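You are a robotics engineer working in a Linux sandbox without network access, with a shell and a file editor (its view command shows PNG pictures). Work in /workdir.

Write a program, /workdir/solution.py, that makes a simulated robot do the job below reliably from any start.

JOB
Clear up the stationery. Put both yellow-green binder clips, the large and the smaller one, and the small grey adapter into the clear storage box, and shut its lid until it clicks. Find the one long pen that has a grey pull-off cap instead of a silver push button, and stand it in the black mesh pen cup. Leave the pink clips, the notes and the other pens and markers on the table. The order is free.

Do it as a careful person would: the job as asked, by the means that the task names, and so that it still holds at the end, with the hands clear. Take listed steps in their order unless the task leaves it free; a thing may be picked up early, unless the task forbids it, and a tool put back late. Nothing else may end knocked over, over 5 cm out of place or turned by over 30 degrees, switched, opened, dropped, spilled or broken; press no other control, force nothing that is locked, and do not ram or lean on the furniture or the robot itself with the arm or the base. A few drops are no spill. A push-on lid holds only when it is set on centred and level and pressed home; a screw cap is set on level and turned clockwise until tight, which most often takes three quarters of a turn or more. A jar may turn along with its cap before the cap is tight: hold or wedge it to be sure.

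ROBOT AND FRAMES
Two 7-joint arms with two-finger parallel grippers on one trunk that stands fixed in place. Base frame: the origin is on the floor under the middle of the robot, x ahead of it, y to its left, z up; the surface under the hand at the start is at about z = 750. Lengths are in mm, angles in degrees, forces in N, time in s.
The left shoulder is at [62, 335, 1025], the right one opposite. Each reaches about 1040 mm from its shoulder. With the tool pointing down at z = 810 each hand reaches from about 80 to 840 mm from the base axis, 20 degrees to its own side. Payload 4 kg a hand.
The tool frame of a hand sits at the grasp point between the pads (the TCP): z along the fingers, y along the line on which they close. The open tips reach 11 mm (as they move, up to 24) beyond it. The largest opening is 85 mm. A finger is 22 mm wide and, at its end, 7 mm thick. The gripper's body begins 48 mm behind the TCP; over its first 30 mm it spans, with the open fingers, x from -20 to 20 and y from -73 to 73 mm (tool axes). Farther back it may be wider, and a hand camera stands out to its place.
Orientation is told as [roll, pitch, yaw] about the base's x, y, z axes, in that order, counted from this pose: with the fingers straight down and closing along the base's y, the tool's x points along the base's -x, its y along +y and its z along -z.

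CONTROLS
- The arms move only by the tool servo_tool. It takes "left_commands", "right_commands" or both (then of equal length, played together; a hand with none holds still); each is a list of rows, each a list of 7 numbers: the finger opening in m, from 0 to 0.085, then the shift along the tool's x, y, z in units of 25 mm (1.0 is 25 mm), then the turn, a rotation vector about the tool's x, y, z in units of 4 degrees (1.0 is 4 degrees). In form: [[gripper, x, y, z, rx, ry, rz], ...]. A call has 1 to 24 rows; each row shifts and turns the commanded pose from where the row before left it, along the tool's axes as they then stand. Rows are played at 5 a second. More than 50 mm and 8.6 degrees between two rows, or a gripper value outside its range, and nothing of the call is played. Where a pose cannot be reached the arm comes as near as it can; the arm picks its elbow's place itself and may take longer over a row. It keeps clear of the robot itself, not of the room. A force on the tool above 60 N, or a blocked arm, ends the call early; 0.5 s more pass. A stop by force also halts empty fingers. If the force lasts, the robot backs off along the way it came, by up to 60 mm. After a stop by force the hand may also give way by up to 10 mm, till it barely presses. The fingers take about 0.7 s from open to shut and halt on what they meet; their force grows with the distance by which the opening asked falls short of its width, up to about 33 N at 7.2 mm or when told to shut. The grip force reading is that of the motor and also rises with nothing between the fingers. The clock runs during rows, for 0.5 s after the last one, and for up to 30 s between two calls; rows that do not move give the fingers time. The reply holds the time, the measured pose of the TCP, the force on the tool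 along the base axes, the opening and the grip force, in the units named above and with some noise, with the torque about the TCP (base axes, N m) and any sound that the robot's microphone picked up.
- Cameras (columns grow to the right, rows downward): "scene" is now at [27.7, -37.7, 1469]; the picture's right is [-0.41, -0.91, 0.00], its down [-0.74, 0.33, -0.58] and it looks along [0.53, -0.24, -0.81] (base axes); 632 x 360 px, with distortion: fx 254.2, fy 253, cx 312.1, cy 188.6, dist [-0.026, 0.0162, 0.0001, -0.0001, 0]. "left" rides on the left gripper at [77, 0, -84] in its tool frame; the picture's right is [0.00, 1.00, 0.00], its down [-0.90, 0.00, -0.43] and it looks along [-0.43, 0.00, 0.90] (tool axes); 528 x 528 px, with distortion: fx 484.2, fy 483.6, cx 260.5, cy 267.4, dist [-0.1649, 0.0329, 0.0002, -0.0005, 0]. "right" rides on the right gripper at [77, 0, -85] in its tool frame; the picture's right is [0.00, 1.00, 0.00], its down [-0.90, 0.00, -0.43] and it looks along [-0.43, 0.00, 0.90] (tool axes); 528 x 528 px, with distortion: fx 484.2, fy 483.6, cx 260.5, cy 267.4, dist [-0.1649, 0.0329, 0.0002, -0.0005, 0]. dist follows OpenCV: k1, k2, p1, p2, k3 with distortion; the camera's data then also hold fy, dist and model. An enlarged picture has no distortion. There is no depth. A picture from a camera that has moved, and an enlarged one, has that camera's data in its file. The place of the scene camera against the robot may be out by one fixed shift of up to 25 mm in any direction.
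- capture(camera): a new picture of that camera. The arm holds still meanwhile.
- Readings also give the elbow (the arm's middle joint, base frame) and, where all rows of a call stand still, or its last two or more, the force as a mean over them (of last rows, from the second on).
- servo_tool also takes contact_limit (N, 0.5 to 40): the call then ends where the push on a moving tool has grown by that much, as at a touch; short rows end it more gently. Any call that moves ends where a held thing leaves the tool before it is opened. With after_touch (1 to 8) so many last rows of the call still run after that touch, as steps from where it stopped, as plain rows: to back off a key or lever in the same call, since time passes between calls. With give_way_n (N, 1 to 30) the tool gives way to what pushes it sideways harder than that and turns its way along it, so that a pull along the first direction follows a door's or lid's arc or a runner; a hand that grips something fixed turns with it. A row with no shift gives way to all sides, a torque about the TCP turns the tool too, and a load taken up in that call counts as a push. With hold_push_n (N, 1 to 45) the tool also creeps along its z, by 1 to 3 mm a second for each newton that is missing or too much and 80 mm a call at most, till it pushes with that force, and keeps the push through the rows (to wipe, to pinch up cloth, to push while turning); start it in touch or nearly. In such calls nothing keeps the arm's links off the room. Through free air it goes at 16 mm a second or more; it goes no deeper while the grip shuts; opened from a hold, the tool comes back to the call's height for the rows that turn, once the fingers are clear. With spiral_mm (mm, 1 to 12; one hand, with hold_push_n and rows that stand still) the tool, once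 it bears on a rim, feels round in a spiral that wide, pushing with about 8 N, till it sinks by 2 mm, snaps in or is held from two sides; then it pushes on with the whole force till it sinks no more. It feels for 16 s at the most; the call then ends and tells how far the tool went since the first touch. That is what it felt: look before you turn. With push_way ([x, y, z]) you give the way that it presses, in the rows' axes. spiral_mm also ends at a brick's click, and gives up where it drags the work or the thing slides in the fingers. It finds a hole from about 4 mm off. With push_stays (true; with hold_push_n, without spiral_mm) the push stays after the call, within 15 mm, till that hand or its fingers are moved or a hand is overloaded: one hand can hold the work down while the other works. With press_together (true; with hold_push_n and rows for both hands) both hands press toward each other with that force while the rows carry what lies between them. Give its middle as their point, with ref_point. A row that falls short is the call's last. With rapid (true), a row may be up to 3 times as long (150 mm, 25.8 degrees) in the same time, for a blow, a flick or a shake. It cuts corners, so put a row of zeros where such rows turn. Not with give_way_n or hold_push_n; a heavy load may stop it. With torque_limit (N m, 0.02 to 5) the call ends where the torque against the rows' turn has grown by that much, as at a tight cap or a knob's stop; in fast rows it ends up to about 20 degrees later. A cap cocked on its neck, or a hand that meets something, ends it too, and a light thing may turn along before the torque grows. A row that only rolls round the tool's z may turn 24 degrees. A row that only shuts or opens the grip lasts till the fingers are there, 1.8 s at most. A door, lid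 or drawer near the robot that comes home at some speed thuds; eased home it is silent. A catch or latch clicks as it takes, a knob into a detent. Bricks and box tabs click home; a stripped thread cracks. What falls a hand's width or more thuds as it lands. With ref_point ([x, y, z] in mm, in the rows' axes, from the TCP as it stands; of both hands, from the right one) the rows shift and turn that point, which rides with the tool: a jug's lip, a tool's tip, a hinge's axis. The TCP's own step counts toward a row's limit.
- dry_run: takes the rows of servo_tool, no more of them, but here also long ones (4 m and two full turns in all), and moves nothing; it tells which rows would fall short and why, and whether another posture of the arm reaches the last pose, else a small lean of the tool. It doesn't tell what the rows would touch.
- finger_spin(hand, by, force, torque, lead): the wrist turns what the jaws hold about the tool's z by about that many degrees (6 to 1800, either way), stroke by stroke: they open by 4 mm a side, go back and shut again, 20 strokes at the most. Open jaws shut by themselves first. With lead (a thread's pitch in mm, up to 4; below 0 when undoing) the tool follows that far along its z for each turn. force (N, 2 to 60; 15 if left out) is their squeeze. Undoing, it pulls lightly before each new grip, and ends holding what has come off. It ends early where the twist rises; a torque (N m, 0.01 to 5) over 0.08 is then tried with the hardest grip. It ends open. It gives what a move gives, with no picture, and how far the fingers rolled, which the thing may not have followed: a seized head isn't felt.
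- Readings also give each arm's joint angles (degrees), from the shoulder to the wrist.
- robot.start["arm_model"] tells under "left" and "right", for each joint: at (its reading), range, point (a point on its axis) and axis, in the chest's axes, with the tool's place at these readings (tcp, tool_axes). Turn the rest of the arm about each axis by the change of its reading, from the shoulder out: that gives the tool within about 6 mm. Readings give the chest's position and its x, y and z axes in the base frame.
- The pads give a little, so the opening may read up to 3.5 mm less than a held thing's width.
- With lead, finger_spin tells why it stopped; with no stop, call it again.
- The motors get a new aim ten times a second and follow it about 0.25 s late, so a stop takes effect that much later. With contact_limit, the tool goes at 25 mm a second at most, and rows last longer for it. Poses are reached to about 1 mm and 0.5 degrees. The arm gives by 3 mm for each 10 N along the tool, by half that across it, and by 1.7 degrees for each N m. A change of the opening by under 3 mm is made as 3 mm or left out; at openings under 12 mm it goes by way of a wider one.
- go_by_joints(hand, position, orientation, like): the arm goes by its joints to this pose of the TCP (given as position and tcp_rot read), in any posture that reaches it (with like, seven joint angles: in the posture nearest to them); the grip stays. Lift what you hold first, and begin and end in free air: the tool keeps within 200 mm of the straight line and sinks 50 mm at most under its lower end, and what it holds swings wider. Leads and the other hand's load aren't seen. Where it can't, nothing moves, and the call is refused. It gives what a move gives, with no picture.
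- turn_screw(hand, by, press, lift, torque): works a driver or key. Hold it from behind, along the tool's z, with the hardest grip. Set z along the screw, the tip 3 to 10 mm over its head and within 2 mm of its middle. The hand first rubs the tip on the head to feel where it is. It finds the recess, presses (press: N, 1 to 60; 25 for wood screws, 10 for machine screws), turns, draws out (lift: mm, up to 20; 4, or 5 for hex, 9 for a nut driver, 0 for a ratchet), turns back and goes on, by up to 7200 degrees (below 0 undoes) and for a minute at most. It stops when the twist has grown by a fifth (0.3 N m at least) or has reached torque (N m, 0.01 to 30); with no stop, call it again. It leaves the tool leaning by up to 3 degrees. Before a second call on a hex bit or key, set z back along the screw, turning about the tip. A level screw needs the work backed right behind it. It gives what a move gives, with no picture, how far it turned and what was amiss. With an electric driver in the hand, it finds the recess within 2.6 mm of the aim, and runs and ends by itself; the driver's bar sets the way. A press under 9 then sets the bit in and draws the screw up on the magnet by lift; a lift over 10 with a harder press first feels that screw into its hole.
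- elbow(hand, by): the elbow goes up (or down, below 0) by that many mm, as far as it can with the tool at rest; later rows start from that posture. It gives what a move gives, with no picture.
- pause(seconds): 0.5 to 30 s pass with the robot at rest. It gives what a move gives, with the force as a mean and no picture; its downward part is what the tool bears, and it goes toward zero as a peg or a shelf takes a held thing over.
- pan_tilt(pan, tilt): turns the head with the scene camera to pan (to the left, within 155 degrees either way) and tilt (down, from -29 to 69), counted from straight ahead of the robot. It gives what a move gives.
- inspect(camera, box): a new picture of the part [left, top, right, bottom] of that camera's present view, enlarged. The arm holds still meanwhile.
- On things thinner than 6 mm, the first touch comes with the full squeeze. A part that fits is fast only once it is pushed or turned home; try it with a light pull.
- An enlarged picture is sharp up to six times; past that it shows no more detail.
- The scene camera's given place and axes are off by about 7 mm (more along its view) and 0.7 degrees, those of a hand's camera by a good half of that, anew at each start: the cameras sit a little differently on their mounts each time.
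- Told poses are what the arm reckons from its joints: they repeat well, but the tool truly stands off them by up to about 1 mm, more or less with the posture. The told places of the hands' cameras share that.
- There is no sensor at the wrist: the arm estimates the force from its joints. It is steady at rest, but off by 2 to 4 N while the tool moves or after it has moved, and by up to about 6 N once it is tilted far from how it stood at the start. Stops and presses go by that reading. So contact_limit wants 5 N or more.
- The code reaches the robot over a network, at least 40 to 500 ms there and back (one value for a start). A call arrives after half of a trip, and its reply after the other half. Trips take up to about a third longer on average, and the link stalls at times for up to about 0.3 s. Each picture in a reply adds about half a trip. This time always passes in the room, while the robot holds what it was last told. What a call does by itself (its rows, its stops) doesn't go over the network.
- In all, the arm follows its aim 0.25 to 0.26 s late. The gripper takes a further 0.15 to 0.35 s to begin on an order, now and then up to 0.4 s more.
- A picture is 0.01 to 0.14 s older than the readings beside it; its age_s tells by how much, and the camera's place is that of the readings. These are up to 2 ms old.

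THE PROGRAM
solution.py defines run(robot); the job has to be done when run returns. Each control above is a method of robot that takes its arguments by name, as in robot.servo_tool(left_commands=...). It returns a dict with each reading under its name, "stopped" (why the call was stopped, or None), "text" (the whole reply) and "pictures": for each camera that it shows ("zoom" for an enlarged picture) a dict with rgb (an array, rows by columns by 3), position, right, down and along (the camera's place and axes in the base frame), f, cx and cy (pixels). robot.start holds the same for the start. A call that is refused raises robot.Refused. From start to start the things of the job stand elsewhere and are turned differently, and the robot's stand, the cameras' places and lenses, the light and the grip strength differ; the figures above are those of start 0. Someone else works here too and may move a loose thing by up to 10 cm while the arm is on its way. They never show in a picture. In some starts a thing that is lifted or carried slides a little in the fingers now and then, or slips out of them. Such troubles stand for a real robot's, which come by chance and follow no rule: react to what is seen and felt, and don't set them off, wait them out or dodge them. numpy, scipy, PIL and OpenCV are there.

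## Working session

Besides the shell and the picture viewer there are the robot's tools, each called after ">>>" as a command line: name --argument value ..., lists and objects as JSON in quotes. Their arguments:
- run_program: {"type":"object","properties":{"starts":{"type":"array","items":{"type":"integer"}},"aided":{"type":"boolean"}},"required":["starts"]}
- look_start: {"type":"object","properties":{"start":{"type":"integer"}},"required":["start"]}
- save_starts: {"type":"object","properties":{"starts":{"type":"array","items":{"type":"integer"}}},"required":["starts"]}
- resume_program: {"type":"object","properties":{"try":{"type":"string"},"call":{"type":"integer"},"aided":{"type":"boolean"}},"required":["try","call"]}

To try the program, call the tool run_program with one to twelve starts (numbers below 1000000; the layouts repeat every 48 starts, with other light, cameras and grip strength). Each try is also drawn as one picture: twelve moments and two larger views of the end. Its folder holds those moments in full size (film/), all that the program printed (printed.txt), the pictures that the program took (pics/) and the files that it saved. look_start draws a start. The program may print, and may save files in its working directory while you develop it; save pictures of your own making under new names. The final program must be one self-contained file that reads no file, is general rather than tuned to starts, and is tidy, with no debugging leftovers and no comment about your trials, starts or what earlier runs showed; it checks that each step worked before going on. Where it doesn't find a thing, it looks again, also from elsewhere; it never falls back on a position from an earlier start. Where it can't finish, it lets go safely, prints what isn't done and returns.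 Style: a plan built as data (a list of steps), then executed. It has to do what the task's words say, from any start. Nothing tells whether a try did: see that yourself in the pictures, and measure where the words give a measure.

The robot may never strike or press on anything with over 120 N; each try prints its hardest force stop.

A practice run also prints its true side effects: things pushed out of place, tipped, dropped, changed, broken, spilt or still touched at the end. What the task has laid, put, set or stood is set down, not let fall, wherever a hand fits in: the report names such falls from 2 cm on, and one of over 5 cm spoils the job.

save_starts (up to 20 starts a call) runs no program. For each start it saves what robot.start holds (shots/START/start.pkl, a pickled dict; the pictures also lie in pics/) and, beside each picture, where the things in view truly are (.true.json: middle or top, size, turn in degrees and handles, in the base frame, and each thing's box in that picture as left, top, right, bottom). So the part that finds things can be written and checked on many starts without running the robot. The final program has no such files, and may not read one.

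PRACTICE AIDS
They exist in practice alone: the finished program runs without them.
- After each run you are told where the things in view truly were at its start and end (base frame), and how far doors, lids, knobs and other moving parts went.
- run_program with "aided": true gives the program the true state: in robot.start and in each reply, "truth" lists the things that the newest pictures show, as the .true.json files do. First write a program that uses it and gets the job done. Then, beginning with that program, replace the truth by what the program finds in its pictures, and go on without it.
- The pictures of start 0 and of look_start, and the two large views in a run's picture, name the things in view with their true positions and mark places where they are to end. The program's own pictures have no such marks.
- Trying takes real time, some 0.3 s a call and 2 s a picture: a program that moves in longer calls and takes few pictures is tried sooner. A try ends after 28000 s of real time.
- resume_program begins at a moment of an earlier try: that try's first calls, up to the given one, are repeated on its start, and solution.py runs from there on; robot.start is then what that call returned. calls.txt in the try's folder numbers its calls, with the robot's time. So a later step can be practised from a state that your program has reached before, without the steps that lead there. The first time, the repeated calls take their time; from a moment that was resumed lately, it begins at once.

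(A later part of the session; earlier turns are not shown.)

```bash
cd /workdir && cat src/e_plan.py
```

```text
# --------------------------------------------------------------------------- planning the moves

@dataclass
class Way:
    """An arm's key poses from free air to a goal, the opening to go with, and the cost of going so."""
    arm: Arm
    poses: list
    opening: float
    cost: float
    index: int = 0
    width: float = 0.0
    onward: list = None


@dataclass
class Load:
    """What a hand holds: the thing as it lay, its frame in the tool's axes, and the width of the grip."""
    thing: Thing
    frame: Pose
    width: float

    @classmethod
    def gripped(cls, thing, way):
        tool = way.poses[-1]
        return cls(thing, Pose(tool.local(thing.frame.point), tool.axes.T @ thing.frame.axes), way.width)

    @property
    def balls(self):
        return np.column_stack([self.frame.place(self.thing.shape.balls[:, :3]), self.thing.shape.balls[:, 3]])


def lowest(poses, balls):
    return (poses.place(balls[:, :3])[..., 2] - balls[:, 3]).min(-1)


def tips_offset(axes, within):
    """For each of these axes, the way from the TCP to the middle of the shut fingers' lowest corners."""
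    corners = Pose.at_origin(axes).place(pad_corners(0.0))
    low = corners[..., 2] < corners[..., 2].min(-1, keepdims=True) + within
    return (corners * low[..., None]).sum(1) / low.sum(1)[:, None]


def cheapest(ways):
    return min(filter(None, ways), key=lambda way: way.cost, default=None)


@dataclass
class Planner:
    """Picks, among many ways of making a move, the one that is easiest to reach and keeps clear of the room."""
    box: Box = None
    cup: Cup = None
    stowed: np.ndarray = field(default_factory=lambda: np.zeros((0, 3)))

    def distance(self, points):
        known = [thing.distance(points) for thing in (self.box, self.cup) if thing]
        return np.min([np.full(points.shape[:-1], 500.0), *known], 0)

    def ceiling(self):
        """The height above which the hands meet nothing."""
        return max([TABLE + 110] + ([self.box.solids()[1][:, 2].max()] if self.box else [])) + 25

    def gap(self, poses, opening, load=None):
        """How far the hand and its load keep from box and cup, or zero if the hand is too low over the table."""
        hand = hand_balls(opening)
        balls = np.vstack([hand, load.balls]) if load else hand
        centres = poses.place(balls[:, :3])
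        headroom = np.clip(0.3 * (tip_reach(opening) - hand[:, 2]) - 7, -2, 25)
        high_enough = (centres[:, :len(hand), 2] - hand[:, 3] - headroom).min(-1) > TABLE
        return (self.distance(centres) - balls[:, 3]).min(-1) * high_enough

    def choose(self, arm, keys, cost, opening, load=None, roomy=14.0):
        """The best of a batch of ways, each of which leads through the poses `keys` to the last one."""
        slack = np.min([arm.posture(key.point, key.axes)[1] for key in keys], 0)
        cost = cost + 40 * shortfall(slack, 25) + arm.reluctance(keys[0])
        left = np.flatnonzero((slack > 0) & np.isfinite(cost))
        gap = np.full(len(cost), -1.0)
        for part in np.array_split(left, 1 + len(left) // 1000):
            gap[part] = self.gap(keys[-1][part], opening, load)
        left = left[gap[left] > 2]
        left = left[np.argsort(cost[left] + 60 * shortfall(gap[left], roomy))[:250]]
        if not len(left):
            return None
        stops = [keys[0].raised_to(self.ceiling() + 30), *keys]
        for a, b in zip(stops, stops[1:]):
            run = a.point[left] - b.point[left]
            for t in np.linspace(0, 1, 2 + int(length(run).max() / 15))[1:]:
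                gap[left] = np.minimum(gap[left], self.gap(b[left].moved(t * run), opening, load))
        cost = np.where(gap[left] > 2, cost[left] + 60 * shortfall(gap[left], roomy), np.inf)
        best = left[cost.argmin()]
        return Way(arm, [key[best] for key in keys], opening, cost.min(), best) if np.isfinite(cost.min()) else None

    def look(self, arm, target, distance, slant=0.0, avoid=()):
        """A pose from which the hand camera has a clear view of the target, other than from the places `avoid`."""
        facing, tilt, heading = grid(np.arange(-150, 151, 15), (0, 12, 25, 38, 50, 62), (-90, -45, 0, 45, 90, 180))
        azimuth = arm.azimuth(target)
        axes = aim(azimuth + facing, tilt, azimuth + heading)
        sight = axes @ about(0, 14.0 * bool(arm.load and arm.load.thing.shape is PEN)) @ CAMERA_SIGHT
        poses = Pose(target - distance * sight - axes @ CAMERA_PLACE, axes)
        poses = poses.moved(np.maximum(self.ceiling() - lowest(poses, arm.balls()), 0)[:, None] / sight[:, 2:] * sight)
        eyes = poses.place(CAMERA_PLACE)
        slack = arm.posture(poses.point, poses.axes)[1]
        cost = (np.abs(np.degrees(np.arccos(-sight[:, 2])) - slant) + 0.15 * np.abs(facing) + 0.2 * tilt
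                + 0.1 * (length(eyes - target) - distance) + 40 * shortfall(slack, 25) + arm.reluctance(poses))
        if target[2] < TABLE + 30:
            rays = target + np.linspace(0.1, 0.7, 25)[:, None, None] * (eyes - target)
            cost += 50 * np.minimum(shortfall(self.distance(rays).min(0), 30), 1)
        for eye in avoid:
            cost += 80 * shortfall(length(eyes - eye), 0.7 * distance)
        cost[(slack < 0) | (sight[:, 2] > -0.4)] = np.inf
        return Way(arm, [poses[cost.argmin()]], arm.opening, cost.min()) if np.isfinite(cost.min()) else None

    def grasp(self, arm, thing, table=None, pitch_wanted=0.0):
        """A way to put the pads on both sides of the thing, their tips just clear of the table."""
        flip, pitch, roll = grid((0, 180), np.arange(-45, 66, 7.5), (-12, -6, 0, 6, 12))
        ways = []
        for (place, closing, width, extra), play in product(thing.shape.grips, (8.0, 4.5)):
            axes = aim(thing.yaw + closing - 90 + flip) @ about(1, pitch) @ about(0, roll)
            x, side, back = grid(np.linspace(-11, 11, 12), (-1, 1), np.arange(0.5, 16))
            faces = Pose.at_origin(axes).place(np.stack([x, side * width / 2, tip_reach(width) - back], -1))
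            tips = np.min([(axes @ pad_corners(w).T)[:, 2].min(-1) for w in (width, width + 2 * play)], 0)
            z = TABLE + thing.shape.gap - tips
            touching = faces[..., 2] + z[:, None] < TABLE + thing.shape.height
            area = 2.0 * np.minimum(touching[:, side < 0].sum(1), touching[:, side > 0].sum(1))
            middle = (faces * touching[..., None]).sum(1) / np.maximum(touching.sum(1), 1)[:, None]
            poses = Pose((thing.frame.place([place, 0, 0]) - middle) * [1, 1, 0] + z[:, None] * UP, axes)
            higher_pad = np.maximum(faces[:, side < 0, 2].min(1), faces[:, side > 0, 2].min(1)) + z - TABLE
            cost = np.where((area < 20) | (higher_pad > thing.shape.waist), np.inf, 60 * shortfall(area, 70))
            cost += extra + 3 * (8 - play) + 0.6 * np.abs(pitch - pitch_wanted) + 1.5 * np.abs(roll)
            cost += 0.05 * arm.turn_to(axes)
            if pitch_wanted:
                cost += np.where(axes[:, :, 0] @ unit(thing.yaw) * place > 0, np.inf, 0)
            if table:
                plan, free = table
                cost += 40 * shortfall(plan.read(free, poses.place(pad_corners(width + 2 * play + 6))), 3).mean(-1)
            way = self.choose(arm, [poses.backed(110), poses.backed(55), poses], cost, width + 2 * play)
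            ways += [replace(way, width=width)] if way else []
        return cheapest(ways)

    def setting(self, load, spots, axes, floor):
        """Poses that bring the load over these spots and just above the floor, and how far it then falls."""
        origin = Pose.at_origin(axes)
        tips = origin.place(pad_corners(load.width))[..., 2].min(-1)
        z = floor + 2.5 - np.minimum(lowest(origin, load.balls), tips)
        middle = origin.place(load.frame.place([0, 0, load.thing.shape.height / 2]))
        fall = z + middle[:, 2] - floor - load.thing.shape.height / 2
        return Pose((spots - middle) * [1, 1, 0] + z[:, None] * UP, axes), fall

    def into_box(self, arm, load):
        """A way to set the load on the box's floor, beside what lies there; at full stretch, from a little above it."""
        from_above = ((-38, -19, 0, 19, 38), (-56, -28, 0, 28, 56), (0, 9, 18, 26), (-40, 0, 40), (0,))
        stretched = ((-50, -40, -28, 28, 40, 50), range(-75, 76, 25), (20, 25, 30, 36), (-24, 0, 24), (0, 11, 24))
        ways = []
        for us, vs, tilts, headings, lifts in (from_above, stretched):
            u, v, facing, tilt, heading, lift = grid(us, vs, np.arange(0, 360, 15), tilts, headings, lifts)
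            axes = aim(self.box.yaw + facing, tilt, arm.azimuth(self.box.frame.point) + heading)
            poses, fall = self.setting(load, self.box.frame.place(np.stack([u, v, 0 * u], -1)), axes, TABLE + Box.FLOOR)
            poses, fall = poses.moved(lift[:, None] * UP), fall + lift
            cost = 0.5 * tilt + 2 * fall + np.select([fall > 42, fall > 18], [np.inf, 100]) + 0.03 * arm.turn_to(axes)
            cost[(tilt == 0) & (heading != 0)] = np.inf
            low = poses.place(np.vstack([load.balls[:, :3], pad_corners(load.width + 10)]))
            for point in self.box.frame.place(self.stowed):
                cost += 12 * shortfall(length(low - point).min(1), 24)
            ways.append(self.choose(arm, [poses.backed(150), poses.backed(25), poses], cost, load.width + 10, load))
            if ways[-1] and ways[-1].cost < 50:
                break
        return cheapest(ways)

    def onto_table(self, arm, load, spots, costs):
        """A way to lay the load down on one of these spots, as level as it lay before."""
        index, spin = grid(range(len(spots)), np.arange(0, 360, 20))
        index = index.astype(int)
        poses, _ = self.setting(load, spots[index], about(2, spin) @ load.frame.axes.T, TABLE)
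        cost = costs[index] + 0.05 * arm.turn_to(poses.axes)
        return self.choose(arm, [poses.backed(110), poses.backed(25), poses], cost, load.width + 10, load, 40.0)

    def into_cup(self, arm, load):
        """A way to lower the pen upright into the middle of the cup."""
        ends = load.frame.place([(-70, 0, 6), (70, 0, 6)])
        foot, head = ends[np.argsort(-length(ends))]
        down = (foot - head) / length(foot - head)
        upright = turn([0, -np.degrees(np.arctan2(down[0], down[2])), 0])
        spin, tilt, heading = grid(np.arange(0, 360, 10), (0, 5, 10), np.arange(0, 360, 45))
        axes = aim(spin, tilt, heading) @ upright
        poses = Pose(self.cup.frame.place([0, 0, Cup.FLOOR + 2]) - axes @ foot, axes)
        cost = 2 * tilt + 0.1 * np.abs(wrap(bearing(axes[..., 2]) - arm.azimuth(poses.point)))
        cost += 40 * shortfall(self.gap(poses.backed(40), 40.0), 10)
        keys = [poses.moved((Cup.HEIGHT + 25) * UP), poses.moved(20 * UP), poses]
        return self.choose(arm, keys, cost, load.width, load)

    def drag(self, arm, thing):
        """A way to lay the shut fingers' tips on the thing and, onward, to draw it into the open."""
        tilt, heading, facing = grid(np.arange(0, 76, 7.5), np.arange(0, 360, 15), (-60, 0, 60))
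        axes = aim(heading + facing, tilt, heading)
        poses = Pose(thing.frame.place([0, 0, thing.shape.height]) - tips_offset(axes, 3.0), axes)
        cost = 0.5 * tilt + 0.1 * np.abs(facing)
        way = self.choose(arm, [poses.backed(130).moved(8 * UP), poses.moved(8 * UP), poses], cost, 0.0)
        if way is None:
            return None
        shifts = 60 * unit(np.arange(0, 360, 15))
        ends = Pose(way.poses[-1].point + shifts, np.tile(way.poses[-1].axes, (len(shifts), 1, 1)))
        free = np.min([self.gap(ends.moved(-t * shifts), 0.0) for t in (0, 0.3, 0.6)], 0)
        goals = thing.frame.point + shifts
        above = self.distance(goals[:, None] + np.array([20, 50, 80])[:, None] * UP).min(1)
        merit = np.minimum(above, 90) - 0.2 * length(goals[:, :2] - OPEN_MIDDLE)
        merit[(free < 2) | (arm.posture(ends.point, ends.axes)[1] < 0)] = -np.inf
        return replace(way, onward=[ends[merit.argmax()]]) if np.isfinite(merit.max()) else None

    def box_slide(self, arm, goal):
        """A way to get the fingers round an end wall of the open box and, onward, to slide the box to the goal."""
        side, u, flip, pitch = grid((-1, 1), (-25, -10, 5, 20), (0, 180), np.arange(-67.5, 68, 7.5))
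        axes = aim(self.box.yaw + flip) @ about(1, pitch)
        tips = self.box.frame.place(np.stack([u, side * (Box.HALF_V - 3), 0 * u + Box.HEIGHT - 14], -1))
        poses = Pose(tips - tip_reach(5.0) * axes[..., 2], axes)
        ends = Pose(goal.frame.place(self.box.frame.local(poses.point)), about(2, goal.yaw - self.box.yaw) @ axes)
        slack = arm.posture(ends.point, ends.axes)[1]
        cost = 0.4 * np.abs(pitch) + 0.2 * np.abs(u) + 0.05 * arm.turn_to(axes)
        cost += np.where(slack > 0, 40 * shortfall(slack, 25), np.inf)
        way = self.choose(arm, [poses.backed(110), poses.backed(45), poses], cost, 36.0)
        return replace(way, onward=[ends[way.index]]) if way else None

    def behind_lid(self, arm, box, spots, axes):
        """Poses in which the shut fingers just touch the lid from outside, their tips over these spots, with costs."""
        balls, outward = hand_balls(0.0), box.lid_frame.axes[:, 2]
        finger = balls[:, 2] > tip_reach(0.0) - 50
        poses = Pose(box.lid_frame.place(spots) - (tip_reach(0.0) - 4) * axes[..., 2], axes)
        left = np.flatnonzero(arm.posture(poses.point, axes)[1] > -25)
        centres, standoff = poses[left].place(balls[:, :3]), np.zeros(len(left))
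        for _ in range(6):
            overlap = balls[finger, 3] - box.from_lid(centres[:, finger] + standoff[:, None, None] * outward)
            standoff += 1.3 * np.maximum(overlap.max(-1), 0)
        centres += standoff[:, None, None] * outward
        poses.point[left] += standoff[:, None] * outward
        fixed = np.minimum(box.from_walls(centres), centres[..., 2] - TABLE - 15)
        fixed = np.minimum(fixed, self.cup.distance(centres)) if self.cup else fixed
        swept = box.from_lid(centres[:, ~finger], closing=True) - balls[~finger, 3]
        slack = arm.posture(poses.point[left], axes[left])[1]
        gap = np.min([(fixed - balls[:, 3]).min(-1), swept.min(-1) + 5, slack + 3], 0)
        cost = np.full(len(axes), np.inf)
        cost[left] = np.where(gap > 4, 100 * shortfall(gap, 22) + standoff, np.inf)
        return poses, cost

    def lid_swing(self, arm, until):
        """A way for the shut fingers to get behind the lid and, onward, to swing it to the angle `until`."""
        spots = [*product((50, 75, 98, 120), (-92, 92)), *product((45, 62, 80), (-100, 100)),
                 *product((125,), (-45, 0, 45))]
        choices = (range(len(spots)), (-90, -45, 0, 45, 90), (38, 50, 62, 72, 82), np.arange(0, 360, 10))
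        spot, spin, tilt, heading = grid(*choices)
        spots = np.array([(r, v, Box.LID_TOP + 2) for r, v in spots])[spot.astype(int)]
        axes = aim(heading + spin, tilt, heading)
        angles = np.linspace(until, self.box.lid, 2 + int((self.box.lid - until) / 13))
        total = 0.25 * (125 - spots[:, 0]) + 20 * (np.abs(spots[:, 1]) > 95) + 0.05 * np.abs(spin) + 0.1 * tilt
        stages, turning = [], 1.5
        for angle in angles:
            table = total.reshape([len(choice) for choice in choices])
            near = ndimage.minimum_filter(table, (1, 1, 3, 3), mode=["nearest"] * 3 + ["wrap"])
            total = np.minimum(total, near.ravel() + turning)
            left, poses = np.isfinite(total), Pose.at_origin(axes)
            reached, cost = self.behind_lid(arm, replace(self.box, lid=angle), spots[left], axes[left])
            poses.point[left] = reached.point
            total[left] += cost / len(angles)
            stages.insert(0, (poses, total))
        start = stages[0][0].moved(9 * self.box.lid_frame.axes[:, 2])
        way = self.choose(arm, [start.backed(110), start], total, 0.0, roomy=7.0)
        if way is None:
            return None
        arc, now = [], way.index
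        for poses, total in stages:
            change = np.hypot(tilt - tilt[now], wrap(heading - heading[now]))
            allowed = (spot == spot[now]) & (spin == spin[now]) & (change < (16 if arc else 1))
            now = np.where(allowed, total + turning * (change > 0), np.inf).argmin()
            arc.append(poses[now])
        log('lid swing',spots[now],'spin',spin[now],np.round([unaim(p.axes)[1:] for p in arc[::3]]).tolist(),'cost',way.cost) #DBG
        return replace(way, onward=arc)

    def lid_push(self, arm):
        """A way to bring the shut fingers before the upright lid and, onward, to tip it open."""
        u, v, tilt, heading = grid((-15, 10), (-60, -30, 0, 30, 60), np.arange(0, 61, 10), np.arange(-60, 61, 20))
        heading += arm.azimuth(self.box.frame.point)
        axes = aim(heading, tilt, heading)
        starts, ends = (Pose(self.box.frame.place(np.stack(tips, -1)) - tips_offset(axes, 0.5), axes)
                        for tips in ((u, v, 0 * v + 205), (0 * u + 160, v, 0 * v + 170)))
        cost = tilt + 0.3 * np.abs(v) + 0.05 * arm.turn_to(axes)
        cost += np.where(arm.posture(ends.point, axes)[1] > 0, 0, np.inf)
        way = self.choose(arm, [starts.moved(65 * UP), starts], cost, 0.0)
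        return replace(way, onward=[ends[way.index]]) if way else None

    def lid_press(self, arm):
        """A way to bring the shut fingers' tips down on the lid, near its catch."""
        r, v, tilt, heading = grid((118, 130), (-60, -30, 0, 30, 60), np.arange(0, 61, 7.5), np.arange(-60, 61, 20))
        heading += arm.azimuth(self.box.frame.point)
        axes = aim(heading, tilt, heading)
        spots = replace(self.box, lid=Box.SHUT).lid_frame.place(np.stack([r, v, 0 * r + Box.LID_TOP], -1))
        poses = Pose(spots - tips_offset(axes, 0.5), axes)
        cost = tilt + 0.3 * np.abs(v) + 0.5 * (130 - r) + 0.05 * arm.turn_to(axes)
        cost += np.where(arm.posture(poses.point - 20 * UP, axes)[1] > 0, 0, np.inf)
        return self.choose(arm, [poses.moved(75 * UP), poses.moved(18 * UP)], cost, 0.0)
```

```bash
cd /workdir && cat src/c_things.py src/a_base.py
```

```text
# --------------------------------------------------------------------------- the things

def outline(half_u, half_v, corner, z, count=6):
    """Points round a rectangle with round corners, at the height z."""
    angles = np.concatenate([np.linspace(a, a + 90, count) for a in (0, 90, 180, 270)])
    signs = np.repeat([(1, 1, 0), (-1, 1, 0), (-1, -1, 0), (1, -1, 0)], count, 0)
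    return signs * [half_u - corner, half_v - corner, 0] + corner * unit(angles) + z * UP


@dataclass
class Placed:
    """Something that stands on the table, with the frame u (along yaw), v, height above the table."""
    xy: np.ndarray
    yaw: float = 0.0

    @property
    def frame(self):
        return Pose(at_height(self.xy, TABLE), about(2, self.yaw))


@dataclass
class Box(Placed):
    """The storage box; u points to the hinge. The lid's frame is: out from the hinge, v, out of its top."""
    lid: float = 182.0
    rise: float = 0.0

    HALF_U, HALF_V, HEIGHT, FLOOR = 71.5, 111.0, 95.0, 2.5
    HINGE_HEIGHT, LID_TOP = 93.0, 16.5
    SHUT, AJAR, FALLS, UPRIGHT, OPEN = 0.0, 25.0, 55.0, 82.0, 182.0
    AT_REST = (SHUT, OPEN)

    @property
    def frame(self):
        return super().frame.moved(self.rise * UP)

    @property
    def lid_frame(self):
        axes = about(2, self.yaw + 180.0) @ about(1, -self.lid)
        return Pose(self.frame.place([self.HALF_U, 0, self.HINGE_HEIGHT]), axes)

    def solids(self):
        body = np.vstack([outline(73, 112.5, 28, 94.5), outline(73, 112.5, 28, 89), outline(70, 109.5, 25, 0.5)])
        lid = np.vstack([outline(74.5, 114.5, 30, -3), outline(74.5, 114.5, 30, 6), outline(68.5, 108.5, 25, 16)])
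        return [self.frame.place(body), self.lid_frame.place(lid + [72, 0, 0])]

    def from_walls(self, points):
        u, v, z = np.moveaxis(self.frame.local(points), -1, 0)
        across = rounded_rectangle(u, v, self.HALF_U - 2.5, self.HALF_V - 2.5, 25)
        return extruded(np.abs(across) - 2.5, z - self.HEIGHT)

    def from_lid(self, points, closing=False):
        """Distance from the lid or, with `closing`, from all that it sweeps on its way to shut."""
        r, v, h = np.moveaxis(self.lid_frame.local(points), -1, 0)
        if closing:
            ahead = np.clip(wrap(np.degrees(np.arctan2(-h, r)) - self.lid / 2) + self.lid / 2, 0, self.lid)
            c, s, _ = np.moveaxis(unit(ahead), -1, 0)
            r, h = r * c - h * s, h * c + r * s
        skirt = extruded(rounded_rectangle(r - 73, v, 74, 113, 29), np.abs(h - 1.5) - 5)
        return np.minimum(skirt, extruded(rounded_rectangle(r - 72, v, 69, 109, 25), np.abs(h - 10) - 6.5))

    def distance(self, points):
        return np.minimum(self.from_walls(points), self.from_lid(points))

    def apart_from(self, other):
        """How far the rim lies from that of the other box, where it lies farthest."""
        return length(self.solids()[0] - other.solids()[0]).max()

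    def stands_like(self, other):
        """Whether nobody would call it out of place, if it had stood like the other box before."""
        return length(self.xy - other.xy) < 30 and abs(wrap(self.yaw - other.yaw)) < 25

    def from_open_lid(self, spots):
        """How far these spots of the table lie from what the lid covers when it is wide open."""
        return replace(self, lid=self.OPEN).from_lid(spots + (self.HINGE_HEIGHT - 2) * UP)

    def holds(self, xy):
        u, v, _ = self.frame.local(at_height(xy, TABLE))
        return rounded_rectangle(u, v, self.HALF_U, self.HALF_V, 27) < 0


@dataclass
class Cup(Placed):
    RADIUS, HEIGHT, FLOOR = 45.0, 97.0, 3.0

    def solids(self):
        rings = [outline(r, r, r, z, 10) for r, z in ((self.RADIUS, self.HEIGHT - 2), (self.RADIUS - 2, 2))]
        return [self.frame.place(np.vstack(rings))]

    def distance(self, points):
        across = np.abs(length(points[..., :2] - self.xy) - self.RADIUS + 2) - 2
        return extruded(across, points[..., 2] - TABLE - self.HEIGHT)

    def in_front_of(self, xy, eye):
        """Whether the eye sees this place of the table through the cup or through a pen that stands in it."""
        sight = xy + (eye[:2] - xy) * np.linspace(0, 150, 16)[:, None] / (eye[2] - TABLE)
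        return length(sight - self.xy).min() < self.RADIUS + 30


@dataclass(frozen=True, eq=False)
class Shape:
    """A loose thing as it lies: balls (u, v, height, radius) that cover it, and the ways to take it.

    A grip is: its place along u, the fingers' line of closing counted from u, the width, and a cost.
    The fingers' tips stay `gap` over the table, and both pads have to reach below the height `waist`.
    """
    height: float
    balls: np.ndarray
    grips: tuple
    corners: np.ndarray = None
    gap: float = 1.3
    waist: float = 7.0


def clip_shape(depth, width, height, handles):
    corners = [(u * depth / 2, v * width / 2, z)
               for u, top in ((-1, height), (1, 4)) for v in (-1, 1) for z in (0, top)]
    balls = [(u, v, z + 2 * np.sign(1 - z), 2) for u, v, z in corners]
    balls += [(handles * t - 6, 0, 5, 5) for t in (0.6, 1.0)]
    return Shape(height - 2, np.array(balls), ((-2, 90, width, 0),), np.array(corners))


LARGE_CLIP, SMALL_CLIP = clip_shape(21, 32, 11, 47), clip_shape(17, 25, 8.5, 38)
ADAPTER = Shape(12, np.array([(u, v, 6, 6) for u in (-6, 6, 14) for v in (-3, 3)]),
                grips=((0, 90, 18, 0), (4, 0, 31, 25)))
ADAPTER_ON_EDGE = Shape(18, np.array([(u, 0, z, 6) for u in (-6, 6, 14) for z in (6, 12)]),
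                        grips=((0, 90, 12, 0), (4, 0, 31, 25)))
PEN = Shape(11, np.array([(u, 0, 6, 6) for u in np.linspace(-64, 64, 9)]),
            grips=((50, 90, 12, 0), (-46, 90, 10, 25)), gap=0.2, waist=3.4)


@dataclass
class Thing(Placed):
    """A clip (u points to its handles), the adapter (to its plug) or the pen (to its cap)."""
    shape: Shape = None
    score: float = 0.0

"""Clear up the stationery: two clips and the adapter into the box, lid shut, capped pen into the cup.

Lengths are in mm, angles in degrees, forces in N, all in the robot's base frame.
"""
from dataclasses import dataclass, field, replace
from itertools import product

import cv2
import numpy as np
from scipy import ndimage
from scipy.spatial.transform import Rotation

TABLE = 750.0
UP = np.array([0.0, 0.0, 1.0])


class Trouble(Exception):
    """A step did not work out; the message says what was seen or felt."""


class Missing(Trouble):
    """A search of the whole table did not bring the thing to light."""


# --------------------------------------------------------------------------- geometry

def unit(angle):
    """The level direction at this angle from the base's x."""
    a = np.radians(angle)
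    return np.stack([np.cos(a), np.sin(a), np.zeros_like(a)], -1)


def bearing(vector):
    vector = np.asarray(vector, float)
    return np.degrees(np.arctan2(vector[..., 1], vector[..., 0]))


def wrap(angle):
    return (angle + 180.0) % 360.0 - 180.0


def length(vector):
    return np.linalg.norm(vector, axis=-1)


def at_height(xy, z):
    return np.array([xy[0], xy[1], z], float)


def turn(rotvec):
    """Rotation matrices from rotation vectors in degrees."""
    return Rotation.from_rotvec(np.asarray(rotvec, float), degrees=True).as_matrix()


def about(axis, angle):
    """Rotation matrices about the x (0), y (1) or z (2) axis."""
    return turn(np.multiply.outer(angle, np.eye(3)[axis]))


def angle_between(a, b):
    return np.degrees(Rotation.from_matrix(a.T @ b).magnitude())


def aim(facing, tilt=0.0, heading=0.0):
    """Tool axes: fingers down, camera on the side `facing`, then the fingers tilted toward `heading`."""
    swing = turn(np.asarray(tilt, float)[..., None] * unit(np.asarray(heading) - 90.0))
    return swing @ about(2, facing) @ np.diag([1.0, -1.0, -1.0])


def unaim(axes):
    """The facing, tilt and heading of these tool axes."""
    tilt, heading = np.degrees(np.arccos(np.clip(-axes[2, 2], -1, 1))), bearing(axes[:, 2])
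    return bearing(turn(-tilt * unit(heading - 90.0)) @ axes[:, 0]), tilt, heading


def rounded_rectangle(u, v, half_u, half_v, corner):
    """Signed distance from the outline of a rectangle with round corners."""
    a, b = np.abs(u) - half_u + corner, np.abs(v) - half_v + corner
    return np.hypot(np.maximum(a, 0), np.maximum(b, 0)) + np.minimum(np.maximum(a, b), 0) - corner


def extruded(across, along):
    """Signed distance from a prism, given those from its outline and from its end faces."""
    return np.hypot(np.maximum(across, 0), np.maximum(along, 0)) + np.minimum(np.maximum(across, along), 0)


def shortfall(value, wanted):
    """A cost that grows from zero, where the value is as wanted, to one, where it is zero."""
    return np.clip(1 - value / wanted, 0, None) ** 2


def grid(*choices):
    """Every combination of the choices, as one array for each of them."""
    return [part.ravel().astype(float) for part in np.meshgrid(*choices, indexing="ij")]


@dataclass
class Pose:
    """A point with its axes, or a whole batch of them."""
    point: np.ndarray
    axes: np.ndarray

    @classmethod
    def at_origin(cls, axes):
        return cls(np.zeros(axes.shape[:-1]), axes)

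    def __getitem__(self, index):
        return Pose(self.point[index], self.axes[index])

    def moved(self, shift):
        return Pose(self.point + shift, self.axes)

    def backed(self, distance):
        return self.moved(-distance * self.axes[..., 2])

    def raised_to(self, z):
        return self.moved(np.maximum(z - self.point[..., 2:], 0) * UP)

    def place(self, local):
        local = np.asarray(local, float)
        if local.ndim == 1:
            return self.axes @ local + self.point
        return local @ np.swapaxes(self.axes, -1, -2) + self.point[..., None, :]

    def local(self, points):
        return (np.asarray(points, float) - self.point) @ self.axes


def between(a, b, step, step_angle):
    """Poses on the straight way from a to b, b included."""
    rotvec = Rotation.from_matrix(a.axes.T @ b.axes).as_rotvec(degrees=True)
    count = max(1, int(np.ceil(max(length(b.point - a.point) / step, length(rotvec) / step_angle))))
    return [Pose(a.point + (b.point - a.point) * t, a.axes @ turn(rotvec * t))
            for t in np.arange(1, count + 1) / count]


def sampled(way, step, step_angle):
    return [pose for a, b in zip(way, way[1:]) for pose in between(a, b, step, step_angle)]


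def log(*a): #DBG
    with np.printoptions(precision=2,suppress=True,linewidth=200): #DBG
        print(*[round(float(x),2) if isinstance(x,(float,np.floating)) else x for x in a],file=open('log.txt','a')) #DBG
```

```bash
cd /workdir && cat src/d_vision.py
```

```text
# --------------------------------------------------------------------------- seeing

WORK_AREA = ((150.0, 1130.0), (-560.0, 620.0))
OPEN_MIDDLE = np.array([480.0, -40.0])


class View:
    """A picture with its camera, whose height may be `unsure`; `hidden` marks the robot's own fingers."""

    def __init__(self, picture, shift=np.zeros(3), unsure=False):
        self.data, self.unsure = picture, unsure
        self.position = np.array(picture["position"], float) + shift
        self.axes = np.array([picture["right"], picture["down"], picture["along"]], float).T
        self.log = np.log(np.asarray(picture["rgb"], np.float32) + 8)
        self.hidden = np.zeros(self.log.shape[:2], np.uint8)

    def project(self, points):
        x, y, z = np.moveaxis((points - self.position) @ self.axes, -1, 0)
        z = np.maximum(z, 1.0)
        x, y = np.clip(x / z, -1.3, 1.3), np.clip(y / z, -1.3, 1.3)
        k1, k2, p1, p2, k3 = self.data.get("dist", np.zeros(5))
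        r = x * x + y * y
        radial = 1 + r * (k1 + r * (k2 + r * k3))
        x, y = x * radial + 2 * p1 * x * y + p2 * (r + 2 * x * x), y * radial + p1 * (r + 2 * y * y) + 2 * p2 * x * y
        f = self.data["f"]
        return np.stack([f * x + self.data["cx"], self.data.get("fy", f) * y + self.data["cy"]], -1)

    def margin(self, pixels):
        """How far these pixels lie inside the picture; below zero where it shows nothing of the room."""
        rows, columns = self.hidden.shape
        inside = np.minimum(pixels, [columns - 1, rows - 1] - pixels).min(-1)
        x, y = np.moveaxis(np.clip(pixels, 0, [columns - 1, rows - 1]).astype(int), -1, 0)
        return np.where(self.hidden[y, x], -1.0, inside)

    def hide(self, pose, balls):
        centres = pose.place(balls[:, :3])
        depths = (centres - self.position) @ self.axes[:, 2]
        for pixel, depth, radius in zip(self.project(centres), depths, balls[:, 3]):
            if depth > 45:
                size = int(self.data["f"] * (1.2 * radius + 2) / depth)
                cv2.circle(self.hidden, tuple(pixel.astype(int)), size, 1, -1)


def pick_up(image, pixels):
    pixels = pixels.astype(np.float32)
    return cv2.remap(image, pixels[..., 0], pixels[..., 1], cv2.INTER_LINEAR, borderMode=cv2.BORDER_REPLICATE)


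class PlanView:
    """The views laid flat on a level plane: rows run along x, columns along y."""

    def __init__(self, views, z, area, cell):
        self.origin, self.cell = np.array([area[0][0], area[1][0]]), cell
        x, y = np.meshgrid(np.arange(*area[0], cell), np.arange(*area[1], cell), indexing="ij")
        self.points = np.stack([x, y, np.full_like(x, z)], -1)
        self.log, best = np.zeros(x.shape + (3,), np.float32), np.zeros(x.shape)
        for view in views:
            pixels = view.project(self.points)
            margin = view.margin(pixels)
            pixel_size = (view.position[2] - z) / view.data["f"]
            image = cv2.GaussianBlur(view.log, (0, 0), max(0.5, 0.4 * cell / pixel_size))
            self.log[margin > best] = pick_up(image, pixels)[margin > best]
            best = np.maximum(best, margin)
        self.seen = best > 0
        if self.seen.any():
            self.log[~self.seen] = np.median(self.log[self.seen], 0)

    def xy(self, row, column):
        return self.origin + self.cell * np.array([row, column], float)

    def read(self, image, points):
        cells = (np.asarray(points)[..., :2] - self.origin) / self.cell
        return ndimage.map_coordinates(image, np.moveaxis(cells, -1, 0), order=1, mode="nearest")

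    def disc(self, diameter):
        size = int(diameter / self.cell) | 1
        return cv2.getStructuringElement(cv2.MORPH_ELLIPSE, (size, size))


def around(xy, reach):
    return [(xy[0] - reach, xy[0] + reach), (xy[1] - reach, xy[1] + reach)]


def silhouette(view, solids, spacing):
    """Points on the joint outline of convex solids, as weights of their corners, with outward normals."""
    corners = [view.project(solid).astype(np.float32) for solid in solids]
    hulls = [cv2.convexHull(c, returnPoints=False)[:, 0] for c in corners]
    offsets = np.cumsum([0] + [len(c) for c in corners])
    weights, normals = [], []
    for n, (pixels, hull) in enumerate(zip(corners, hulls)):
        ring = np.append(hull, hull[0])
        run = np.append(0, np.cumsum(length(np.diff(pixels[ring], axis=0))))
        for place in np.interp(np.arange(0, run[-1], spacing), run, np.arange(len(ring))):
            side = min(int(place), len(hull) - 1)
            a, b, t = ring[side], ring[side + 1], place - side
            edge = pixels[b] - pixels[a]
            normal = np.array([edge[1], -edge[0]]) / (length(edge) + 1e-9)
            beside = tuple(map(float, pixels[a] + t * edge + 3 * normal))
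            if all(cv2.pointPolygonTest(c[h], beside, False) < 0 for c, h in zip(corners, hulls)):
                weight = np.zeros(offsets[-1])
                weight[offsets[n] + a], weight[offsets[n] + b] = 1 - t, t
                weights.append(weight)
                normals.append(normal)
    return np.reshape(weights, (-1, offsets[-1])), np.reshape(normals, (-1, 2))


def fit_silhouette(views, solids_at, guess, shade, searches=(10, 6, 3, 2), contrast=0.04):
    """Moves a model until its outline lies on edges where `shade` falls outward.

    `shade` holds weights for the log colours; None takes any edge.
    Returns the model's parameters and the share of its visible outline that found an edge.
    """
    images = [cv2.GaussianBlur(v.log @ np.float32(shade or (1 / 3,) * 3), (0, 0), 0.9) for v in views]
    values, share = np.array(guess, float), 0.0
    for search in searches:
        steps = np.arange(-search - 1, search + 1.01, 0.5)
        corners = [np.vstack(solids_at(values + nudge)) for nudge in np.vstack([0 * values, 0.1 * np.eye(len(values))])]
        slopes, offsets, found = [], [], []
        for view, image in zip(views, images):
            weights, normals = silhouette(view, solids_at(values), 5.0)
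            pixels = [view.project(weights @ c) for c in corners]
            line = pixels[0][:, None] + steps[:, None] * normals[:, None]
            shown = view.margin(line).min(1) > 0
            if shown.any():
                profile = pick_up(image, line[shown])
                fall = (profile[:, :-4] - profile[:, 4:]) / 2
                fall = np.maximum(fall, 0) if shade else np.abs(fall)
                best = (np.sqrt(fall) * np.exp(-0.3 * (steps[2:-2] / search) ** 2)).argmax(1)
                offsets.append(steps[2:-2][best])
                found.append(fall[np.arange(len(best)), best] > contrast)
                slopes.append(np.stack([((p - pixels[0]) * normals).sum(1)[shown] / 0.1 for p in pixels[1:]], 1))
        if not found or np.concatenate(found).sum() < 30:
            return values, 0.0
        slopes, offsets, found = np.vstack(slopes), np.concatenate(offsets), np.concatenate(found)
        change = np.zeros(len(values))
        for _ in range(8):
            trust = found / (1 + ((offsets - slopes @ change) / (0.3 * search + 0.3)) ** 2) ** 2
            change = np.linalg.solve(slopes.T * trust @ slopes + 0.3 * np.eye(len(values)), slopes.T * trust @ offsets)
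        values += change
        share = np.mean(found & (np.abs(offsets - slopes @ change) < 1.6))
    return values, share


def camera_shift(view, pose):
    """How far the hand camera truly sits from its given place (tool axes), from where it sees the open fingers."""
    tip, half = tip_reach(FULL_OPENING), FULL_OPENING / 2
    pad, back = outline(11, 18.7, 4, 0) + [0, tip - 18.7, 0], outline(7, 20, 3, 0) + [0, tip - 27, 0]
    solids = [np.array([(x, side * (half + y), z) for x, z, _ in shape for y in faces])
              for shape, faces in ((pad, (0, 7)), (back, (7, 13.5))) for side in (-1, 1)]
    fits = [fit_silhouette([view], lambda shift: [pose.place(s - shift) for s in solids], guess, None, (14, 8, 4, 2, 2))
            for guess in product((-3, 3), (-3, 3), (0,))]
    return max(fits, key=lambda fit: fit[1])


def peaks(score, count, apart):
    """The cells of the highest values that lie some cells apart."""
    score = score.copy()
    for _ in range(count):
        row, column = np.unravel_index(score.argmax(), score.shape)
        yield row, column, score[row, column]
        score[max(0, row - apart):row + apart, max(0, column - apart):column + apart] = -np.inf


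def edge_directions(plan):
    """The plan's edges as complex numbers: twice the normal's angle, and a size up to one."""
    along_x, along_y = (ndimage.gaussian_filter(plan.log[..., 2], 0.8, order=order) for order in ((1, 0), (0, 1)))
    slope = along_x + 1j * along_y
    return slope ** 2 / (np.abs(slope) ** 2 + 0.025 ** 2) * ndimage.binary_erosion(plan.seen, iterations=3)


def outline_match(edges, cell, yaw, half_u, half_v):
    """For each cell, the share of a box-shaped outline round it that lies on edges."""
    u, v = np.mgrid[-55:56, -55:56] * cell
    c, s, _ = unit(yaw)
    rim = rounded_rectangle(u * c + v * s, v * c - u * s, half_u, half_v, 26)
    normal = sum(1j ** axis * np.gradient(rim, cell, axis=axis) for axis in (0, 1))
    pattern = normal ** 2 * np.exp(-0.5 * (rim / 2.5) ** 2)
    return sum(cv2.filter2D(np.float32(part(edges)), -1, np.float32(part(pattern)), borderType=cv2.BORDER_CONSTANT)
               for part in (np.real, np.imag)) / np.abs(pattern).sum()


def box_guesses(views, area, last):
    """Places and turns at which the outlines of a box's floor, its rim and the open lid beside that lie on edges."""
    top, bottom = (PlanView(views, TABLE + z, area, 2.5) for z in (Box.HINGE_HEIGHT, 1.0))
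    top_edges, bottom_edges = edge_directions(top), edge_directions(bottom)
    allowed, matches = length(top.points[..., :2] - last.xy) < 125 if last else 1.0, []
    for angle in last.yaw + np.arange(-45.0, 46.0, 3.0) if last else np.arange(0.0, 180.0, 3.0):
        rim = outline_match(top_edges, top.cell, angle, 70, 110)
        body = rim + ndimage.maximum_filter(outline_match(bottom_edges, top.cell, angle, 68, 108), 3)
        for yaw in (angle,) if last else (angle, angle - 180.0):
            beside = ndimage.shift(ndimage.maximum_filter(rim, 3), -2 * Box.HALF_U * unit(yaw)[:2] / top.cell, order=0)
            score = (body + beside * (last is None or last.lid != Box.SHUT)) * allowed
            matches += [(match, Box(top.xy(row, column), yaw)) for row, column, match in peaks(score, 3, 20)]
    guesses = []
    for match, box in sorted(matches, key=lambda pair: -pair[0])[:200]:
        if match > 0.5 and all(box.apart_from(other) > 60 for _, other in guesses):
            guesses.append((match, box))
    return guesses[:2 if last else 5]


def find_box(views, area, last=None):
    """The box whose outline fits best, or None; `last` is how it stood before."""
    def box_at(values, lid):
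        return Box(values[:2], wrap(values[2]), lid, values[3])

    eye, unsure = views[0].position, views[0].unsure
    lids = (Box.OPEN,) if last is None else (last.lid,) if last.lid in Box.AT_REST else (last.lid, *Box.AT_REST)
    rises, most_rise = ((-36, -18, 0, 18, 36), 65) if unsure else ((0,), 26)
    fits = []
    for (match, guess), rise, lid in product(box_guesses(views, area, last), rises, lids):
        parts = 2 if lid in Box.AT_REST else 1
        start = guess.xy + (eye[:2] - guess.xy) * rise / (eye[2] - TABLE)
        values, share = fit_silhouette(views, lambda values: box_at(values, lid).solids()[:parts],
                                       [*start, guess.yaw, rise], (0, 0, 1), (8, 5, 3, 2))
        fits.append((match + share, share, box_at(values, lid)))
    merit, share, box = max(fits, key=lambda fit: fit[0], default=(0.0, 0.0, None))
    log('box',*(['merit %.2f share %.2f'%(merit,share),box.xy,box.yaw,box.lid,box.rise,'next',max([f[0] for f in fits if f[2].apart_from(box)>50],default=0.)] if box else [])) #DBG
    if share < 0.5 or merit < (1.2 if last else 1.8 if unsure else 2.3) or abs(box.rise) > most_rise:
        return None
    return box if unsure else replace(box, rise=0.0)


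def lid_angle(view, box, expected, raised):
    """How far the lid stands open, by the edges along its rim; zero where it neither shows nor is known `raised`."""
    def rim_at(values):
        return replace(box, lid=values[0]).solids()[1:]

    guesses = np.arange(Box.FALLS, 186.0, 5.0)
    fits = [fit_silhouette([view], rim_at, [guess], None, (8, 4, 2), 0.025) for guess in guesses]
    merit, angle = max(((share + 0.2 * (abs(angle - expected) < 10)) * (angle > Box.FALLS - 10), angle)
                       for (angle,), share in fits)
    log('lid angle %.0f merit %.2f expected %.0f'%(angle,merit,expected)) #DBG
    return Box.SHUT if merit < 0.75 and not raised else Box.OPEN if angle > 172 else angle


def find_cup(views, area, last=None):
    """The pen cup: a dark patch that has the outline of the upright cylinder."""
    plan = PlanView(views, TABLE + Cup.HEIGHT / 2, area, 3.0)
    shade = plan.log.mean(-1)
    dark = np.float32(np.clip(np.percentile(shade, 60) - shade, 0, 0.6))
    inner, outer = (np.float32(plan.disc(size)) for size in (84, 190))
    score = cv2.filter2D(dark, -1, inner / inner.sum()) - cv2.filter2D(dark, -1, outer / outer.sum())
    guesses = [plan.xy(row, column) for row, column, _ in peaks(score, 5, 8)] + ([last.xy] if last else [])
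    fits = [fit_silhouette(views, lambda xy: Cup(xy).solids(), guess, (-0.4, -0.4, -0.2), (24, 14, 8, 4, 2))
            for guess in guesses]
    values, share = max(fits, key=lambda fit: fit[1])
    log('cup',np.round([f[1] for f in fits],2),values) #DBG
    return Cup(values) if share > 0.6 else None


def rectangle_of(plan, patch):
    """The middle, length, width and direction of the smallest rectangle round a patch of cells."""
    middle, sides, angle = cv2.minAreaRect(np.argwhere(patch).astype(np.float32))
    return plan.xy(*middle), *(np.sort(sides)[::-1] + 0.6) * plan.cell, angle + 90.0 * (sides[1] > sides[0])


def patches(plan, shade, core, ring, least, count):
    """Patches whose `shade` stands out from a ring round them, each with that contrast."""
    inner = cv2.erode(shade, plan.disc(core))
    outer, hole = np.float32(plan.disc(ring)), plan.disc(0.75 * ring)
    outer -= np.pad(hole, (len(outer) - len(hole)) // 2)
    contrast = (inner - cv2.filter2D(shade, -1, outer / outer.sum())) * plan.seen
    taken = np.zeros(shade.shape, bool)
    for row, column, height in peaks(contrast, count, int(10 / plan.cell)):
        if height > least and not taken[row, column]:
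            above = np.uint8(shade > inner[row, column] - 0.4 * height)
            labels = cv2.connectedComponents(cv2.morphologyEx(above, cv2.MORPH_OPEN, plan.disc(0.5 * core)))[1]
            patch = labels == labels[row, column]
            if patch.sum() * plan.cell ** 2 < 1600:
                taken |= patch
                yield patch, height


def mean_over(plan, image, thing, along, across):
    """The image's median over a rectangle that is given in the thing's frame."""
    u, v = grid(np.linspace(*along, 9), np.linspace(*across, 5))
    return np.median(plan.read(image, thing.frame.place(np.stack([u, v, 0 * u], -1))))


def find_clips(views, area, cell):
    """The yellow-green clips, each as the wedge whose outline covers its patch of colour best."""
    plan = PlanView(views, TABLE + 6, area, cell)
    green = cv2.GaussianBlur(plan.log @ np.float32([-1, 2, -1]), (0, 0), 0.7 / cell)
    light, eye, clips = plan.log.mean(-1), views[0].position, []
    wires = cv2.dilate(cv2.morphologyEx(light, cv2.MORPH_TOPHAT, plan.disc(7)), plan.disc(5))
    for patch, contrast in patches(plan, np.maximum(green, np.median(green)), 9, 64, 0.1, 6):
        cells = plan.points[patch][:, :2]
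        if len(cells) * cell ** 2 < 150 or np.median((plan.log[..., 1] - plan.log[..., 2])[patch]) < 0.1:
            continue
        fits = []
        for shape, yaw in product((LARGE_CLIP, SMALL_CLIP), np.arange(0.0, 360.0, 3.0)):
            corners = Placed(cells.mean(0), yaw).frame.place(shape.corners)
            flat = eye + (corners - eye) * (TABLE + 6 - eye[2]) / (corners[:, 2:] - eye[2])
            hull = cv2.convexHull(np.float32(flat[:, :2] - cells.mean(0)))[:, 0]
            moments = cv2.moments(hull)
            middle = np.array([moments["m10"], moments["m01"]]) / moments["m00"]
            normals = (np.roll(hull, -1, 0) - hull) @ [[0, -1], [1, 0]]
            inside = ((cells - cells.mean(0) + middle) @ normals.T < (normals * hull).sum(1)).all(1).sum() * cell ** 2
            overlap = inside / (moments["m00"] + len(cells) * cell ** 2 - inside)
            clip, tip = Thing(cells.mean(0) - middle, yaw, shape, overlap), shape.balls[-1, 0]
            handles = mean_over(plan, wires, clip, (0.4 * tip, tip), (-5, 5))
            fits.append((overlap + 0.15 * min(handles / 0.2, 1), clip))
        clip = max(fits, key=lambda fit: fit[0])[1]
        clip.dbg=(round(float(contrast),2),round(float(clip.score),2),len(cells)*cell**2) #DBG
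        clips.append(replace(clip, score=clip.score * min(contrast / 0.2, 1)))
        clips[-1].dbg=clip.dbg #DBG
    return [clip for clip in clips if clip.score > 0.4]


def likeness(*misfits):
    """One for a perfect match, falling with each misfit, which counts in units of its tolerance."""
    return float(np.exp(-0.5 * np.sum(np.square(misfits))))


def find_adapters(views, area, cell):
    """Light grey blocks of the adapter's size, flat or on edge, with a dark plug at one end."""
    adapters = []
    for shape, width, certainty in ((ADAPTER, 18.5, 1.0), (ADAPTER_ON_EDGE, 13.0, 0.8)):
        plan = PlanView(views, TABLE + shape.height - 1, area, cell)
        light = plan.log.mean(-1)
        for patch, contrast in patches(plan, light, 0.65 * width, 46, 0.1, 25):
            xy, long, wide, yaw = rectangle_of(plan, patch)
            red, green, blue = np.median(plan.log[patch], 0)
            ends = [Thing(xy, yaw + flip, shape) for flip in (0, 180)]
            plugs = [mean_over(plan, light, end, (long / 2 + 2, long / 2 + 6), (-width / 5, width / 5)) for end in ends]
            beside = np.median([mean_over(plan, light, end, (-8, 8), (v, v + 5)) for end in ends for v in (16, 24)])
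            fill = patch.sum() * cell ** 2 / (long * wide)
            score = likeness((long - 24.5) / 3.5, (wide - width) / 3, min(fill - 0.82, 0) / 0.1,
                             min(contrast - 0.45, 0) / 0.3, (red - green + 0.04) / 0.08, (green - blue) / 0.1,
                             max(min(plugs) - beside + 0.03, 0) / 0.12)
            adapters.append(replace(ends[int(np.argmin(plugs))], score=certainty * score))
            adapters[-1].dbg=np.round([long,wide,fill,contrast,red-green,green-blue,min(plugs)-beside],2).tolist() #DBG
    return [adapter for adapter in adapters if adapter.score > 0.02
            and not any(other.score > adapter.score and length(other.xy - adapter.xy) < 15 for other in adapters)]


def find_pens(views, area, cell):
    """Pens with a white label between a short black end and a long dark grip and cap, and no silver at either end."""
    plan = PlanView(views, TABLE + 7, area, cell)
    light, pens = plan.log.mean(-1), []
    layers = (light, 2 * (plan.log[..., 0] - plan.log[..., 2]))
    for patch, _ in patches(plan, light, 4, 30, 0.2, 80):
        xy, long, wide, yaw = rectangle_of(plan, patch)
        for flip in (0, 180) if 24 < long < 58 and wide < 15 else ():
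            pen = Thing(xy + 29 * unit(yaw + flip)[:2], yaw + flip, PEN)
            label, dark, distinct = mean_over(plan, light, pen, (-40, -18), (-1.5, 1.5)), [], []
            for span in ((-68, -58), (0, 28), (34, 50), (54, 66)):
                lanes = np.array([[mean_over(plan, layer, pen, span, (v - 0.5, v + 0.5)) for layer in layers]
                                  for v in (-16, 16, *range(-6, 7, 2))])
                distinct.append(min(length(lanes[2:] - table).max() for table in lanes[:2]))
                dark.append(label - np.median(lanes[4:7, 0]))
            pen.dbg=np.round([long,wide,*dark,*distinct],2) #DBG
            pen.score = likeness((long - 39) / 10, min(min(dark) - 0.7, 0) / 0.3,
                                 *(np.minimum(distinct, 0.4) - 0.4) / 0.15)
            pens.append(pen)
    return [pen for pen in pens if pen.score > 0.02]


def free_room(views, area, cell):
    """A plan of the table, and for each of its cells the distance to the nearest thing or edge."""
    plan = PlanView(views, TABLE + 3, area, cell)
    light, tint = plan.log.mean(-1), plan.log - plan.log.mean(-1, keepdims=True)
    bare = plan.seen & (length(cv2.blur(tint, (3, 3)) - np.median(tint[plan.seen], 0)) < 0.11)
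    usual = np.median(light[bare]) if bare.any() else 0.0
    weight = np.float32(bare & (np.abs(light - usual) < 0.5))
    ground = cv2.GaussianBlur(light * weight, (0, 0), 30 / cell) / (cv2.GaussianBlur(weight, (0, 0), 30 / cell) + 1e-6)
    bare &= np.abs(light - ground) < 0.22
    return plan, ndimage.distance_transform_edt(np.pad(bare, 1))[1:-1, 1:-1] * cell
```

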